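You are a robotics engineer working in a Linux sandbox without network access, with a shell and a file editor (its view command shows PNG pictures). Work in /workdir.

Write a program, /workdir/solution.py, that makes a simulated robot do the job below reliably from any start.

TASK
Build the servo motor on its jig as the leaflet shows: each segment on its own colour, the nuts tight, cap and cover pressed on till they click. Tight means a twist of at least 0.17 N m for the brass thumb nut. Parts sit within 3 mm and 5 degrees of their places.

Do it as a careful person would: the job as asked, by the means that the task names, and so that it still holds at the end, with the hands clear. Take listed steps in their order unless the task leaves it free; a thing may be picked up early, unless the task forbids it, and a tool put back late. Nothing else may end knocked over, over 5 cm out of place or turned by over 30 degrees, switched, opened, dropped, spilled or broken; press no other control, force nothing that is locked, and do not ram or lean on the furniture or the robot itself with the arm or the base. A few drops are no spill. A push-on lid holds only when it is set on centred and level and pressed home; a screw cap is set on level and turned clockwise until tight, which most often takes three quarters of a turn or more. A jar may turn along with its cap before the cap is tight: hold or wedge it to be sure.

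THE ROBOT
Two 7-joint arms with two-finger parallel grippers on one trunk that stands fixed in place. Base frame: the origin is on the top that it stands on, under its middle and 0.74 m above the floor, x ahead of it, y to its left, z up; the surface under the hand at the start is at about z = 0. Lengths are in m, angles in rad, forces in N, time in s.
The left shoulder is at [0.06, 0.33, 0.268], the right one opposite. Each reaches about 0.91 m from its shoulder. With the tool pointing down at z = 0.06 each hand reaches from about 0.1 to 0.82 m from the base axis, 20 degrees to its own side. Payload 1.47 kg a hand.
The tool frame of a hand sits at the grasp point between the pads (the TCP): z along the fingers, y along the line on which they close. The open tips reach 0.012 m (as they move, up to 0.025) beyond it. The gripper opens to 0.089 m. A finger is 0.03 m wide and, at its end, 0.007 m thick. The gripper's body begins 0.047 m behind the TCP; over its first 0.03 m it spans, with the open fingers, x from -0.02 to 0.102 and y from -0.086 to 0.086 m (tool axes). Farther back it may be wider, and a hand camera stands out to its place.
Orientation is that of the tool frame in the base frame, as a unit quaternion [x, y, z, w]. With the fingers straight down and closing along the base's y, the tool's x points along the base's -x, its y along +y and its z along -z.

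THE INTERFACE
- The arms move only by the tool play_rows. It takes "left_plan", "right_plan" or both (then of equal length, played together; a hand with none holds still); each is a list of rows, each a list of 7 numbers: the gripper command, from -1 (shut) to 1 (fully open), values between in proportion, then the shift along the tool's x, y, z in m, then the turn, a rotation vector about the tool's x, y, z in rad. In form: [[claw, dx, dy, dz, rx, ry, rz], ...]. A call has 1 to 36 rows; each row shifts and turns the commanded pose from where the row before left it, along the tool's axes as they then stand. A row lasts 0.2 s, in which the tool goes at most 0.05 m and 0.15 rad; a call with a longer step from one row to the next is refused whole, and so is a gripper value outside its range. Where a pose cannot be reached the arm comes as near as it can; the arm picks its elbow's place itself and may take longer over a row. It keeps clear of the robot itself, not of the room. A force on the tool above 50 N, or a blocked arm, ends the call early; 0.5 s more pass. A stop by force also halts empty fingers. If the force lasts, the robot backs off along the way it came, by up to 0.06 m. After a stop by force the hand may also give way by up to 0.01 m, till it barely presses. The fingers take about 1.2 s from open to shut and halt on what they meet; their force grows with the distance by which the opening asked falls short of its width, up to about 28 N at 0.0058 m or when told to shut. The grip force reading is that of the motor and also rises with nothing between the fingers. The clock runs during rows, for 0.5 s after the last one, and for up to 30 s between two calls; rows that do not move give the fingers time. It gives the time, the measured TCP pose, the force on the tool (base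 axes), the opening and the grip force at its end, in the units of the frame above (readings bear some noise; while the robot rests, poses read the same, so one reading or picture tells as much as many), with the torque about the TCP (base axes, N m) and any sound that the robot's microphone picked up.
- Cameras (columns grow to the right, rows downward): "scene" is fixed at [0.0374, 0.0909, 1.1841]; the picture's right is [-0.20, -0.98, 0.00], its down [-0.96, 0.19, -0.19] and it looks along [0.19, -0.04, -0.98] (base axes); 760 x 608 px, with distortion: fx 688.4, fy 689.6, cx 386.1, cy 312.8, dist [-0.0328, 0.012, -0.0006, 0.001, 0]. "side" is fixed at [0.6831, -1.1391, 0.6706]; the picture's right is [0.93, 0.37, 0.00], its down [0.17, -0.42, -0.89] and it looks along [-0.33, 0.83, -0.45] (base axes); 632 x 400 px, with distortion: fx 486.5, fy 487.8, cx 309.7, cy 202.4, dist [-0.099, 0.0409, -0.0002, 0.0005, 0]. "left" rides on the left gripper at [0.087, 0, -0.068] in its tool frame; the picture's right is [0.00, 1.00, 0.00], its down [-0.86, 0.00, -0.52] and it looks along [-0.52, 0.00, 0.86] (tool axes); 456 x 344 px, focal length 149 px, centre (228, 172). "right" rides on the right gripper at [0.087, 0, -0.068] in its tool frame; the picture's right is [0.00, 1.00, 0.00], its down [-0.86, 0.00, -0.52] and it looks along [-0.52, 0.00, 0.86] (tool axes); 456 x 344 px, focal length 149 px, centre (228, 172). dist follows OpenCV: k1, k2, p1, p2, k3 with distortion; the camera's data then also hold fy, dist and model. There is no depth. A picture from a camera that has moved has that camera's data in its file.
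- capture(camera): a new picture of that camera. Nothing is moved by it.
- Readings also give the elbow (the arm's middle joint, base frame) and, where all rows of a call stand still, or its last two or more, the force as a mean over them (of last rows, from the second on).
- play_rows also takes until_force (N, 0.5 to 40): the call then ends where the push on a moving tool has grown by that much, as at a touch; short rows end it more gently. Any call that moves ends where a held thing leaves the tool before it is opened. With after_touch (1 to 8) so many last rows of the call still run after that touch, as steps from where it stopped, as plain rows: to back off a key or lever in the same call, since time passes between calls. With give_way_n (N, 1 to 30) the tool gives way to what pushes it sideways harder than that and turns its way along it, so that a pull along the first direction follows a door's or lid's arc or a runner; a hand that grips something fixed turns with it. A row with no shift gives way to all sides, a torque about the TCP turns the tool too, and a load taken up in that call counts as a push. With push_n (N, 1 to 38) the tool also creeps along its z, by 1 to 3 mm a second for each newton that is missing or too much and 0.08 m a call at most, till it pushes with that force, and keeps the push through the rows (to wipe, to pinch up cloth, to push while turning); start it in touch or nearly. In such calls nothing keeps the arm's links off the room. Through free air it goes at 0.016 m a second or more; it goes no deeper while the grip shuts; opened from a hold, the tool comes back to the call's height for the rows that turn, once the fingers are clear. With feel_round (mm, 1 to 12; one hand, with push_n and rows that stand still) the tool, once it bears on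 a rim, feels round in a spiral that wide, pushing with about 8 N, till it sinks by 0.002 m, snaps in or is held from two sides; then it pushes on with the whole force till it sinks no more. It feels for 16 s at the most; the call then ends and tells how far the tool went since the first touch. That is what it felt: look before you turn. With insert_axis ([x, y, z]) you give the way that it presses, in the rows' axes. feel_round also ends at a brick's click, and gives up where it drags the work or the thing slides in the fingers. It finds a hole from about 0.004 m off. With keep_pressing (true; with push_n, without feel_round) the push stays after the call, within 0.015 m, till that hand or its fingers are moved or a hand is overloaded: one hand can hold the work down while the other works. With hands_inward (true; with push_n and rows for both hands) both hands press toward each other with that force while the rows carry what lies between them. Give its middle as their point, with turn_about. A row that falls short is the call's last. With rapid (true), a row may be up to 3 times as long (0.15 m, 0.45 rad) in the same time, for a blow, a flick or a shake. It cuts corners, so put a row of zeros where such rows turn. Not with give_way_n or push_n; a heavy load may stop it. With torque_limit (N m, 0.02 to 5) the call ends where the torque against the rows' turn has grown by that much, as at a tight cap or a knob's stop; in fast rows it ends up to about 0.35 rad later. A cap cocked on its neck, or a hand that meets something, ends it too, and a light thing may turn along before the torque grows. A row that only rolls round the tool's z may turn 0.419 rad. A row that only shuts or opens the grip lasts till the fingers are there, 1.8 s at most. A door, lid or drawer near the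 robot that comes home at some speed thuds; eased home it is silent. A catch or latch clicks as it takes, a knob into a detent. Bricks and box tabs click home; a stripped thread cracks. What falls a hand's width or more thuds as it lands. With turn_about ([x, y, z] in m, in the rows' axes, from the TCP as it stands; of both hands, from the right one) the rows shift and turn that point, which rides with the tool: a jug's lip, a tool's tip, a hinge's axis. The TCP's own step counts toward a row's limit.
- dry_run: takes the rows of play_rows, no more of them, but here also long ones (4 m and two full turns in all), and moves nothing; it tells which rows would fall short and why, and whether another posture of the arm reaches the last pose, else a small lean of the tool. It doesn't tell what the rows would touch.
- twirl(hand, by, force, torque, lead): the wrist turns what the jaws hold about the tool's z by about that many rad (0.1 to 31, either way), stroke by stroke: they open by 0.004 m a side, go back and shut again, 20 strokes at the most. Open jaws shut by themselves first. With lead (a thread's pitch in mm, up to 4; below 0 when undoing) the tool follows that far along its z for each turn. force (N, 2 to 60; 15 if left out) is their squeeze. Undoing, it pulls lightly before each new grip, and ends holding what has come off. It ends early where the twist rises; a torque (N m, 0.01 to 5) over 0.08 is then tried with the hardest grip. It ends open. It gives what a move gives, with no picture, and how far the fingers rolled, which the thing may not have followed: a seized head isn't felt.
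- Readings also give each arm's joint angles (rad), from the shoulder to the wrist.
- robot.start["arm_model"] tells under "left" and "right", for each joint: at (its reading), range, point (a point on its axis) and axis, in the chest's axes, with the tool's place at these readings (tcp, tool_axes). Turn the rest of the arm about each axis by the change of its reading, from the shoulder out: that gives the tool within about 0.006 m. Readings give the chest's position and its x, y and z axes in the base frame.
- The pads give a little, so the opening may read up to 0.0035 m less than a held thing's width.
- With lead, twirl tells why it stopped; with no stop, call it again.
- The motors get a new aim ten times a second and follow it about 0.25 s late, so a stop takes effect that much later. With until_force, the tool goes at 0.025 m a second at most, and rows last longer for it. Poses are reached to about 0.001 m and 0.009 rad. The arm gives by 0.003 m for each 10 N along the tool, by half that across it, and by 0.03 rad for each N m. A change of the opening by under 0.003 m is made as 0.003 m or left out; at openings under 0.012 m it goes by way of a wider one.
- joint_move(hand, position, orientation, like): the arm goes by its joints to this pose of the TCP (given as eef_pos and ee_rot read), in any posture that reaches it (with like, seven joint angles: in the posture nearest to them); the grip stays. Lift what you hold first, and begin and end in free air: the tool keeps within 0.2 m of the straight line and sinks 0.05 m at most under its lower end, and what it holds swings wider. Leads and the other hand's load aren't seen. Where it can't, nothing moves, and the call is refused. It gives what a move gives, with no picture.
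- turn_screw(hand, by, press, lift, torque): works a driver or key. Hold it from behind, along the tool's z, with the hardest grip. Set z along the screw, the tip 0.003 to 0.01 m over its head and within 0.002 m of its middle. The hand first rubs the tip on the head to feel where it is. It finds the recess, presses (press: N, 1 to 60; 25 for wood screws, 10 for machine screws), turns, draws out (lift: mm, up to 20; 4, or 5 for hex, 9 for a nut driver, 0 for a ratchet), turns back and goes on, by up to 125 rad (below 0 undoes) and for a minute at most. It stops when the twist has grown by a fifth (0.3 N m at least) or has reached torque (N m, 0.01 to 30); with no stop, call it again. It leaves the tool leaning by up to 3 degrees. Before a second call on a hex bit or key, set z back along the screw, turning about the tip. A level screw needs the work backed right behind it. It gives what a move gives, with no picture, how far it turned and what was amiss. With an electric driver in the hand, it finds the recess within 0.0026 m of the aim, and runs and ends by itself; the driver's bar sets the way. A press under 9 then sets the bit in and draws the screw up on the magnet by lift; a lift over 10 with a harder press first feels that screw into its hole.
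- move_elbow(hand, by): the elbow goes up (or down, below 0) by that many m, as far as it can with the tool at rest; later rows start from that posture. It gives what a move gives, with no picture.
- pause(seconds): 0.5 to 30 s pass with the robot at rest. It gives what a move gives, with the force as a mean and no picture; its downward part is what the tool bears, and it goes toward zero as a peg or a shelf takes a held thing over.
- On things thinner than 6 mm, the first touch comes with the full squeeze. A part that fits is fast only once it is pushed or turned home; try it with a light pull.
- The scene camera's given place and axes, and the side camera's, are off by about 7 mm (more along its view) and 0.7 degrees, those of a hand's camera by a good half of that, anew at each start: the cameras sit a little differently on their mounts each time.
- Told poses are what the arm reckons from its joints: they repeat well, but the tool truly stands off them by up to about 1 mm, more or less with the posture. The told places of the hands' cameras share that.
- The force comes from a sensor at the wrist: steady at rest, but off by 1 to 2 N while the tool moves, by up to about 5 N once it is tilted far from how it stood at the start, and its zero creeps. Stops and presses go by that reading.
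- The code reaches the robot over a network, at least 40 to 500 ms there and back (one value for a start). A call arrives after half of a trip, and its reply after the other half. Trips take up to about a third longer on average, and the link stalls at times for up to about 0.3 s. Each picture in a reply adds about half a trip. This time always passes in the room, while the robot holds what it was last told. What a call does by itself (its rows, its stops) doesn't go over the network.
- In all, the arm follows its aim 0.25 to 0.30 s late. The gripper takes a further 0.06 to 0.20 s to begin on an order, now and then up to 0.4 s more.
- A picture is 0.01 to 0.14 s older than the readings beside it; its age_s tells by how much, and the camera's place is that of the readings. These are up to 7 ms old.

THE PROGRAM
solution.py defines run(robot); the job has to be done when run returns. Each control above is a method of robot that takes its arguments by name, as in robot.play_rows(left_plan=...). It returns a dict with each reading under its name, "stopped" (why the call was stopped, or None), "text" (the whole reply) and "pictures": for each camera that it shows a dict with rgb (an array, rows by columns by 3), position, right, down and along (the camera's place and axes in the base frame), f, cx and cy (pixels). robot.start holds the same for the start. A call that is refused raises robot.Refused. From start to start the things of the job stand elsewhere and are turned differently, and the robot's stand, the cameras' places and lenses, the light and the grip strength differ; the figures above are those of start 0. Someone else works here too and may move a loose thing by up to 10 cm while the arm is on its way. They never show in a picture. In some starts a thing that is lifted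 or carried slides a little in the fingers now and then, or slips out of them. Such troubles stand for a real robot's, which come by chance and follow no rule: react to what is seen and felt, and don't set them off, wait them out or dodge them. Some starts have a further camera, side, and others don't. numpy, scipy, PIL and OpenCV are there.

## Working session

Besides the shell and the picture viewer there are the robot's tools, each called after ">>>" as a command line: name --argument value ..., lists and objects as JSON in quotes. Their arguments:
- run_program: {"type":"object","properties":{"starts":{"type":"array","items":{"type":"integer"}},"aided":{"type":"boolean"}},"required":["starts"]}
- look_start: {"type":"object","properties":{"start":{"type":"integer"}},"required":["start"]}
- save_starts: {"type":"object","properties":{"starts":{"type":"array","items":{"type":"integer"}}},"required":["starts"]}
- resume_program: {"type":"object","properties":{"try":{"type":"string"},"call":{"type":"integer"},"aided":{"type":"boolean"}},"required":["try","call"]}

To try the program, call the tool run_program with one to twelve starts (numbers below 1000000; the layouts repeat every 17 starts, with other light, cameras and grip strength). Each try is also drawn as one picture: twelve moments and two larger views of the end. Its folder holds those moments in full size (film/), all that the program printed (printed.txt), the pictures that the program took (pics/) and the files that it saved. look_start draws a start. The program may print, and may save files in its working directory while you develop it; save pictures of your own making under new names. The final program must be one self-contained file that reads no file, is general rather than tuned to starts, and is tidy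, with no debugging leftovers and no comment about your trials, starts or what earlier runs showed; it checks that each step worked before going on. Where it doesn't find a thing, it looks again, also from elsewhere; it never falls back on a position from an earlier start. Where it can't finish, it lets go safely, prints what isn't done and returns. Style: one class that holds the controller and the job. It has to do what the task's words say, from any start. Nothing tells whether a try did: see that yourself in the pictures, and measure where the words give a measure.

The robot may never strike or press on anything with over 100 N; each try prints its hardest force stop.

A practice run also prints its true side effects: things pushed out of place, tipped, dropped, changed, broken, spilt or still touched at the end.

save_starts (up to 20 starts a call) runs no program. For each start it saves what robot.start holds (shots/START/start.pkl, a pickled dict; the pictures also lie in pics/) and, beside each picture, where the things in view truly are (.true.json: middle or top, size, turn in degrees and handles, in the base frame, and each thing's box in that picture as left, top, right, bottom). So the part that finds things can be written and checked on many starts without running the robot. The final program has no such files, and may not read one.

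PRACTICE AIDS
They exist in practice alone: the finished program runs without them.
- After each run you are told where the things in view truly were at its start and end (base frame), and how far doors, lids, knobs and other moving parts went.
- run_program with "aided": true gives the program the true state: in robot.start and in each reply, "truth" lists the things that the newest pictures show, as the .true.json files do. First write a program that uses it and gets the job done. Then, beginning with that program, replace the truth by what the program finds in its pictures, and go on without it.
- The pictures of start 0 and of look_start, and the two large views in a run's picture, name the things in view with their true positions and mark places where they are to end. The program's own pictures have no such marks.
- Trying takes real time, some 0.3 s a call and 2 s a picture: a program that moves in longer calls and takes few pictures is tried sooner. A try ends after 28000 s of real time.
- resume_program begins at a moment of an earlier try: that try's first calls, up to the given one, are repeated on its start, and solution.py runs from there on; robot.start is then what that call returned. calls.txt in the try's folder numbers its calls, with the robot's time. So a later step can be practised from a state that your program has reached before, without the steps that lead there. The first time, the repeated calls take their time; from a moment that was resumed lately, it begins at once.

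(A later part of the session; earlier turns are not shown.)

```bash
cd /workdir && cat > tools/brief.py <<'E'
import sys,re
for d in sys.argv[1:]:
    o='== '+d
    for l in open(d+'/log.txt'):
        if not l.startswith('##'): continue
        l=l[3:].strip()
        if 'STEP' in l: o+='\n'+l[10:].replace(' call ','@').replace(' segment','S')+':'
        elif l.startswith('inspect'):
            e=[float(x) for x in re.search(r'err \[(.*)\]',l)[1].split()]
            if max(map(abs,e))>1.6: o+=' insp'+str(e)
        elif l.startswith(('lifted','over','grasp')):
            e=[float(x) for x in re.search(r'\[(.*)\]',l)[1].split()]
            if max(map(abs,e))>1.6 or not l.endswith(('tilt 0','tilt 1','tilt 2')): o+=' '+l.split()[0]+str(e)+l.split('tilt')[1]
        elif l.startswith(('caught','felt','pressed')): o+=' '+l[0]+l.split()[-1]
        elif l.startswith('done'):
            e=[float(x) for x in re.search(r'\[(.*)\]',l)[1].split()]
            o+=' ok' if max(map(abs,e))<2.1 and l.endswith(('dz 0 tilt 0','dz 0 tilt 1','dz 1 tilt 0')) else ' done'+l[l.index('['):]
        elif l.startswith(('take','jig')): pass
        else: o+=' <'+l[:70]+'>'
    print(re.sub(r'\n([\w@]+): ok(?=\n|$)',r' \1',o))
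E
awk '/STEP yellow segment/{n++} n==2' runs/039_start4/log.txt | sed '/STEP ring/q' | grep -v capture | sed 's/the right tool went since the first touch//; s/the left tool went since the first touch//' | cut -c1-190; ls runs/039_start4/*done*segment.png runs/039_start4/*done_ring.png
```

```text
## ==== STEP yellow segment call 212
213 t=362 play_ l [ 414.1 -174.1  360.5] y=165 w=24.0 F=[0.4, 0.1, 0.3]   [312] 
214 t=364 joint l [612.4 368.7 375.5] y=-156 w=24.0 F=[0.6, -0.2, 0.2]  [-0.1, 0.3, 0.0, 1.2, -0.0, 1.6, 0.3] [313] 
215 t=366 joint l [272.4 748.7 360.4] y=-117 w=24.0 F=[0.6, -0.4, -0.2]  [-0.9, -0.0, -0.2, 1.7, -0.0, 1.5, 0.0] [314] 
216 t=369 joint r [ 452.7 -356.   369.7] y=-177 w=24.0 F=[0.5, 0.4, -0.3]  [-0.0, -0.3, -0.1, 1.9, 0.0, 1.5, -0.1] [316] 
217 t=371 joint r [239.8 -67.6 360.3] y=-110 w=24.0 F=[0.5, 0.8, 0.0]  [1.0, -0.5, 0.0, 2.2, 0.0, 1.5, -0.2] [317] 
218 t=374 play_ r [239.8 -68.4 105.9] y=-111 w=24.0 F=[0.4, 0.4, 0.3]   [318] 
## inspect yellow segment right shift [-3.3 -0.9] err [0.2 1.1] -0.3 0
## take yellow segment right cost 0.3 gripcost 0.3 seat [ 394.6 -196.4  135.1]
220 t=375 play_ r [239.8 -68.3 106.3] y=-110 w=24.0 F=[0.4, 0.3, 0.4]   [319] 
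221 t=377 joint r [269.8  15.4 106.5] y=-112 w=24.0 F=[-0.1, 0.7, -0.4]  [1.0, 0.3, 0.0, 2.0, -0.1, 1.3, -0.1] [320] 
222 t=379 play_ r [269.4  14.7  73.5] y=-112 w=24.0 F=[0.3, 0.3, -0.2] {'until_force': 6}  [322] 
223 t=381 play_ r [269.5  14.7  73.4] y=-112 w=14.0 F=[0.7, 0.3, -0.1]   [322] 
## grasp yellow segment inhand err [-1.1 -0.3 -0. ] tilt 1
225 t=382 play_ r [269.6  15.   79.3] y=-112 w=14.0 F=[0.4, 0.3, -1.6]   [324] 
226 t=383 play_ r [269.4  15.1  97.5] y=-112 w=14.0 F=[0.3, 0.7, -1.4]   [325] 
## lifted yellow segment inhand err [-0.1 -0.5  0.7] tilt 1
228 t=384 play_ r [269.4  14.3 213.2] y=-112 w=14.0 F=[0.3, 0.4, -1.7]   [327] 
229 t=387 joint r [ 398.1 -194.8  213.5] y=-135 w=14.0 F=[0.3, 1.0, -1.4]  [0.7, 0.0, -0.2, 2.0, -0.1, 1.5, -0.3] [328] 
230 t=393 play_ r [ 397.8 -195.1  110.8] y=-135 w=14.0 F=[0.2, 0.5, -1.0] {'until_force': 6}  [333] 
## over yellow segment inhand err [-0.4 -0.1  0.1] tilt 1
232 t=394 play_ r [ 398.3 -194.9  107.1] y=-135 w=14.0 F=[0.3, 0.4, 0.3] {'until_force': 4}  [335] row 4: TOUCH
## caught yellow segment 33.7
233 t=412 play_ r [ 399.5 -197.5  104.4] y=-131 w=14.0 F=[1.1, 0.7, 2.8] {'push_n': 6, 'feel_round': 4}  [352]  : [0.0014, -0.0023, -0.0027]
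234 t=413 play_ r [ 399.3 -197.5  104.5] y=-131 w=14.0 F=[0.5, 0.8, 0.6] {'until_force': 4}  [353] row 3: TOUCH
## caught yellow segment 31.1
235 t=430 play_ r [ 398.3 -205.8  106.9] y=-128 w=14.0 F=[1.5, 5.8, 2.6] {'push_n': 6, 'feel_round': 4}  [370]  : [-0.0006, -0.0081, 0.0022]
236 t=431 play_ r [ 397.9 -206.   107.1] y=-128 w=14.0 F=[1.4, 3.8, 0.6] {'until_force': 4}  [371] row 3: TOUCH
## caught yellow segment 33.7
237 t=439 play_ r [ 395.3 -207.2  102.9] y=-127 w=14.0 F=[0.6, 1.1, 0.5] {'push_n': 6, 'feel_round': 4}  [379] row 3: it sank and bears again, or is held from two sides : [-0.0025, -0.0007, 
238 t=440 play_ r [ 395.7 -207.1  102.4] y=-127 w=14.0 F=[0.6, 0.4, 0.0] {'until_force': 4}  [380] row 3: TOUCH
239 t=441 play_ r [ 395.5 -207.   102.3] y=-127 w=20.4 F=[0.6, 0.1, -0.6]   [381] 
240 t=442 play_ r [ 395.7 -207.   108. ] y=-127 w=20.4 F=[0.4, 0.4, -0.3]   [382] 
241 t=444 play_ r [ 395.6 -207.1  167.2] y=-127 w=20.4 F=[0.4, 0.2, 0.1]   [382] 
## done yellow segment [-0.6 -4.6] dz -2 tilt 14
## ==== STEP ring call 242
runs/039_start4/0123_done_green_segment.png
runs/039_start4/0144_done_red_segment.png
runs/039_start4/0165_done_yellow_segment.png
runs/039_start4/0188_done_green_segment.png
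runs/039_start4/0212_done_red_segment.png
runs/039_start4/0242_done_yellow_segment.png
runs/039_start4/0268_done_ring.png
```

```bash
cd /workdir && wc -l src/*.py tools/*.py && cat src/a_head.py src/c_hand.py
```

```text
  132 src/a_head.py
  245 src/b_vision.py
  120 src/c_hand.py
  244 src/d_robot.py
  125 src/e_look.py
  268 src/f_job.py
   26 tools/ba0.py
   58 tools/base.py
   20 tools/brief.py
    3 tools/build.py
    4 tools/crop.py
  100 tools/dev.py
   20 tools/geo.py
   50 tools/jigfit.py
   70 tools/mech.py
   23 tools/off.py
   29 tools/plancheck.py
   22 tools/recheck.py
   24 tools/stats.py
    8 tools/tile.py
    9 tools/times.py
   24 tools/vis.py
    2 tools/wrapper.py
 1626 total
"""Builds the servo motor on its jig, working from the two hand cameras and the wrist force sensors."""
import itertools
from types import SimpleNamespace as Record

import cv2
import numpy as np
from scipy.ndimage import maximum_filter
from scipy.optimize import least_squares
from scipy.spatial.transform import Rotation

MM = 0.001
DEG = np.pi / 180


# ---------------------------------------------------------------- geometry

def ramp(x, zero, one):
    return np.clip((x - zero) / (one - zero), 0, 1)


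def wrap(angle):
    return (angle + np.pi) % (2 * np.pi) - np.pi


def heading(angle):
    return np.array([np.cos(angle), np.sin(angle)])


def heading3(angle):
    return np.r_[heading(angle), 0]


def norm(vector):
    return float(np.linalg.norm(vector))


def circle(radius, z, count=24, centre=(0, 0)):
    """Points of a level circle given in mm, as rows of x, y, z (m) and the outward normal."""
    normal = heading(np.arange(count) * 2 * np.pi / count).T
    return np.c_[(radius * normal + centre) * MM, np.full(count, z * MM), normal]


def polygon(corners, z, step):
    """The same for an anticlockwise polygon, with a point about every `step` mm."""
    corners, rows = np.array(corners, float), []
    for a, b in zip(corners, np.roll(corners, -1, 0)):
        count = max(1, round(norm(b - a) / step))
        along = (b - a) / norm(b - a)
        for share in (np.arange(count) + 1) / (count + 1):
            rows.append([*(a + share * (b - a)) * MM, z * MM, along[1], -along[0]])
    return np.array(rows)


def box(x0, x1, y0, y1, z, step):
    return polygon([(x0, y0), (x1, y0), (x1, y1), (x0, y1)], z, step)


def placed(points, poses):
    """Model points as they stand at one pose (x, y, yaw) or at each of an array of poses."""
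    x, y, yaw = np.moveaxis(np.asarray(poses, float), -1, 0)[..., None]
    c, s = np.cos(yaw), np.sin(yaw)
    px, py, pz, nx, ny = points.T
    return np.stack([x + c * px - s * py, y + s * px + c * py, pz + 0 * x, c * nx - s * ny, s * nx + c * ny], -1)


def around(points, angles):
    return np.vstack([placed(points, (0, 0, angle)) for angle in angles])


# ---------------------------------------------------------------- the things

RODS = np.array([0, 120, 240]) * DEG
POCKETS = (30 + 60 * np.arange(6)) * DEG
COLOURS = ('red', 'yellow', 'green')
SEGMENT_CAP = [(-9, -11), (0.6, -17), (4.2, -8.5), (5, 0), (4.2, 8.5), (0.6, 17), (-9, 11)]
SEGMENT_CORE = [(-9, -11.5), (3.5, -20), (7.7, -10.5), (9, 0), (7.7, 10.5), (3.5, 20), (-9, 11.5)]


def shape(outline, marks, blocks, count=1, period=0, rims=None):
    """A thing's outline, its coloured marks and the blocks (x, y, half sizes, corner radius, top; mm) it fills.

    It looks the same after a turn by its period, and after any turn where that is 0.
    """
    blocks = np.array(blocks, float) * MM
    return Record(outline=outline, marks=marks, blocks=blocks, count=count, period=period, top=blocks[:, 5].max(),
                  rims=outline if rims is None else rims, radius=float(np.hypot(*outline[:, :2].T).max()))


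def face(z, *radii):
    return np.vstack([circle(radius, z, 12) for radius in radii])


def disc(radius, height, colour, marked, count=1):
    return shape(circle(radius, height), [(colour, face(height, *marked))], [(0, 0, 0, 0, radius, height)], count,
                 rims=circle(radius, height, 48))


def segment(colour):
    return shape(polygon(SEGMENT_CORE, 46, 5), [(colour, polygon(np.array(SEGMENT_CAP) * (0.5, 0.7) - (1, 0), 51, 4))],
                 [(0, 0, 5, 16, 4, 51)], count=2, period=2 * np.pi, rims=polygon(SEGMENT_CAP, 51, 2))


SHAPES = {
    'bearing': disc(15.5, 10, 'steel', (8, 11, 14), count=2),
    **{colour + ' segment': segment(colour) for colour in COLOURS},
    'ring': disc(40, 10, 'orange', (27, 31, 35)),
    'rotor': shape(circle(21, 45), [('dark', face(45, 13, 17)), ('solid', np.vstack([circle(0, z, 1) for z in range(69, 140, 10)]))],
                   [(0, 0, 0, 0, 21, 47), (0, 0, 0, 0, 7, 95), (0, 0, 0, 0, 4, 139)], rims=circle(21, 45, 48)),
    'housing': disc(46, 68, 'blue', (43, 44)),
    'shield': shape(np.vstack([around(circle(46, 12, 48)[3:14], RODS), around(circle(8, 12, 12, (54, 0))[[0, 1, 2, 3, 9, 10, 11]], RODS)]),
                    [('light', face(13, 28, 40)), ('light', around(circle(5, 12, 6, (53, 0)), RODS))],
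                    [(0, 0, 0, 0, 46, 13), (0, 0, 0, 0, 20, 27)] + [(*54 * heading(rod), 0, 0, 9, 13) for rod in RODS], period=2 * np.pi / 3),
    'nut': disc(12, 14, 'brass', (6, 9), count=3),
    'seal': disc(13, 10, 'brown', (9, 10.5)),
    'spacer': disc(9, 10, 'dark', (3, 6)),
    'pulley': disc(17.4, 22, 'light', (8, 11, 14)),
    'cover': shape(box(-17, 17, -20, 20, 14, 4), [('dark', np.vstack([box(-11, 11, -14, 14, 14, 7), face(14, 4)]))],
                   [(0, 0, 17, 20, 0, 14)], period=np.pi),
    'cap': disc(7.8, 14, 'red', (2, 4)),
    'stand': shape(circle(26, 14), [('light', face(22, 12, 18))], [(0, 0, 0, 0, 29, 26)]),
}
JIG = shape(box(-88, 72, -85, 85, 12, 14),
            [('dark', np.vstack([box(-60, 50, -76, 76, 12, 20), box(40, 64, -60, 60, 12, 30)])),
             ('light', np.vstack([circle(43, 30), circle(19, 33, 12)])),
             ('light', box(-82, -52.5, -17.7, 17.7, 36, 8)),
             ('vivid', around(np.vstack([circle(2, 12, 3, (54, 0)), circle(2, 28, 3, (31, 0))]), POCKETS))],
            [(-8, 0, 80, 85, 0, 12), (0, 0, 0, 0, 46, 30), (-67, -5, 16, 24, 0, 34)]
            + [(x, y, 0, 0, 6, 19) for x in (-76.4, 60.3) for y in (-73.4, 73.4)]
            + [(*54 * heading(rod), 0, 0, 4, 117) for rod in RODS], period=2 * np.pi)
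JIG_TABS = around(box(49, 59, -7.2, 7.2, 12, 3.5), POCKETS)
JIG_RIMS = np.vstack([box(-88, 72, -85, 85, 12, 11), box(-83.2, -51.3, -18.9, 18.9, 36, 6), circle(46, 28, 48)]
                     + [circle(5.8, 13, 10, (x, y)) for x in (-76.4, 60.3) for y in (-73.4, 73.4)])


# ---------------------------------------------------------------- the hand and its grips

SIDES = {'left': 1, 'right': -1}
WIDE = 88.8 * MM
FINGER = (7, 8, 14, 20, 29, 46), (0, 10, 13, 30, 45, 60)
CAMERA = np.array([87, 0, -68]) * MM
WRIST_LENGTH, WRIST_OFFSET = 0.2468, 0.076
UPPER_ARM, FOREARM = (0.0525, 0.293), (0.0775, 0.3425)
UP = np.array([0, 0, 1.0])
ANY_YAW = np.arange(24) * 15 * DEG
SURVEY = ((0.3, 1.3), (0.5, 1.05), (0.3, 0.45), (0.55, 0.4), (0.55, -0.2), (0.3, -0.35), (0.55, -0.75), (0.28, -1.15))


def turn(vector):
    return cv2.Rodrigues(np.asarray(vector, float))[0]


def turn_between(first, second):
    """The rotation vector, in the first frame's axes, that takes it to the second."""
    return Rotation.from_matrix(first.T @ second).as_rotvec()


def pointing_down(yaw, tilt=0):
    """Tool axes with the camera looking towards `yaw`; a tilt leans the hand's body away from the camera."""
    return turn(UP * yaw) @ np.diag([-1.0, 1, -1]) @ turn([0, tilt, 0])


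def yaw_of(axes):
    return np.arctan2(-axes[0, 1], axes[1, 1])


def tip_depth(width):
    """How far the fingertips reach beyond the TCP at this opening."""
    return np.sqrt(0.055 ** 2 - (0.035465 - (WIDE - width) / 2) ** 2) - 0.030


def patch(x0, x1, half_y, z0, z1):
    """Points on a strip of the hand's underside (mm, tool axes) that slopes from z0 at x0 to z1 at x1."""
    along = np.linspace((x0, z0), (x1, z1), int(abs(x1 - x0) / 7) + 2)
    return np.array([(x, y, z) for x, z in along for y in np.linspace(-half_y, half_y, int(half_y / 3.5) + 2)]) * MM


BODY = np.vstack([patch(-22, 22, 50, -47, -47), patch(-32, -32, 50, -90, -90), patch(32, 32, 50, -90, -90),
                  patch(73, 102, 15, -52, -52), patch(30, 73, 6, -105, -66), patch(-56, -30, 16, -79, -79),
                  circle(56, -150, 24)[:, :3], circle(110, -195, 24)[:, :3]])


def hand_points(width):
    """Points on the underside of the fingers and of the palm, camera, plug and wrist, in tool axes."""
    fingers = [(x * MM, side * (width / 2 + out * MM), tip_depth(width) - MM * np.interp(out, *FINGER))
               for out in np.arange(0, 47, 3.5) for x in range(-15, 16, 5) for side in (-1, 1) if out < 25 or abs(x) <= 10]
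    return np.vstack([fingers, BODY])


def grip(width, tips, yaw=0, tilt=0, at=(0, 0), shift=0, cost=0):
    """A way to hold a part (mm): where the TCP is and how the tool stands, in the part's own frame."""
    axes = pointing_down(yaw, tilt)
    middle = np.r_[at + shift * heading(yaw), max(tips, 1.5 + 15 * abs(np.sin(tilt)))] * MM
    return Record(width=width * MM, axes=axes, position=middle - axes[:, 2] * tip_depth(width * MM),
                  cost=cost + 5 * abs(tilt) + 0.15 * abs(shift))


def grips_across(width, tips, yaws=(0,), tilts=(0, -0.2, 0.2, -0.35), shifts=(0, 5, -5, 10, -10), at=(0, 0)):
    return [grip(width, tips, yaw, tilt, at, shift) for yaw in yaws for tilt in tilts for shift in shifts if not (tilt and shift)]


def segment_grips(before, after, rod_side):
    """Grips on a segment that keep the inner finger off the neighbours that already stand beside its pocket."""
    yaws = (np.pi / 2, -np.pi / 2)
    if not (before and after):
        return [grip(18, 31, yaw, tilt, (0, 4.5 * (before - after))) for yaw in yaws for tilt in (0,)]
    lean = 26 * DEG
    return [grip(14, 44.2 + 15 * np.sin(lean), yaw, -rod_side * np.sign(yaw) * lean, (-2, rod_side * (15 * np.cos(lean) - 5.5)), cost=-2)
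            for yaw in yaws]


def bench_grips(kind):
    """All the ways to hold a part that is only being moved about the bench."""
    tilts, both_ways = (0, -0.2, 0.2, -0.35, 0.35, -0.5), np.array([-90, 90]) * DEG
    if kind.endswith('segment'):
        return grips_across(18, 31, both_ways, tilts, (0, 5, -5)) + grips_across(14, 44.5, both_ways, (0,), (0, 5, -5), (-2, 0))
    if kind == 'cover':
        return grips_across(40, 4, (0, np.pi), tilts) + grips_across(34, 4, both_ways, tilts)
    if kind == 'housing':
        return grips_across(7, 56, (0,), tilts, (0,), (0, 43.3)) + grips_across(7, 56, (0,), tilts, (0,), (0, -43.3))
    if kind == 'shield':
        return grips_across(38.7, 17, ANY_YAW[:8], tilts[:4], (0,))
    return grips_across(12, 78, (0,), tilts, (0,)) if kind == 'rotor' else grips_across(2 * SHAPES[kind].radius / MM, 3, (0,), tilts)


def hold_pose(hold, pose, foot=0):
    """The tool's position and axes for a grip on a part at this pose (x, y, yaw) with its foot at this height."""
    about = turn(UP * pose[2])
    return np.r_[pose[:2], foot] + about @ hold.position, about @ hold.axes


def blocks_at(model, pose, foot=0):
    """A thing's blocks where it stands, as rows of x, y, half sizes, corner radius, top and yaw."""
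    blocks = model.blocks
    return np.c_[pose[:2] + blocks[:, :2] @ turn(UP * pose[2])[:2, :2].T, blocks[:, 2:5], blocks[:, 5] + foot, np.full(len(blocks), pose[2])]


def gaps_beside(blocks, points):
    """The level distance from each point to each block."""
    x, y, half_x, half_y, radius, _, yaw = blocks.T
    dx, dy = points[..., :1] - x, points[..., 1:2] - y
    along, across = abs(dx * np.cos(yaw) + dy * np.sin(yaw)) - half_x, abs(dy * np.cos(yaw) - dx * np.sin(yaw)) - half_y
    return np.hypot(np.maximum(along, 0), np.maximum(across, 0)) + np.minimum(np.maximum(along, across), 0) - radius


def step(kind, grips, foot, entry, at=(0, 0), yaws=ANY_YAW, release=None, felt=None, press=0):
    """One part's way onto the jig (mm, jig frame).

    Its foot may first meet the jig at `entry` and ends at `foot`; where the hand cannot take it that far, it is let go
    at `release`. `felt` is the opening with which the fingertips then feel for its top, `press` the push that it takes.
    """
    return Record(kind=kind, grips=grips, foot=foot * MM, entry=entry * MM, at=np.array(at) * MM, yaws=yaws,
                  release=(release or foot) * MM, felt=felt, press=press)
```

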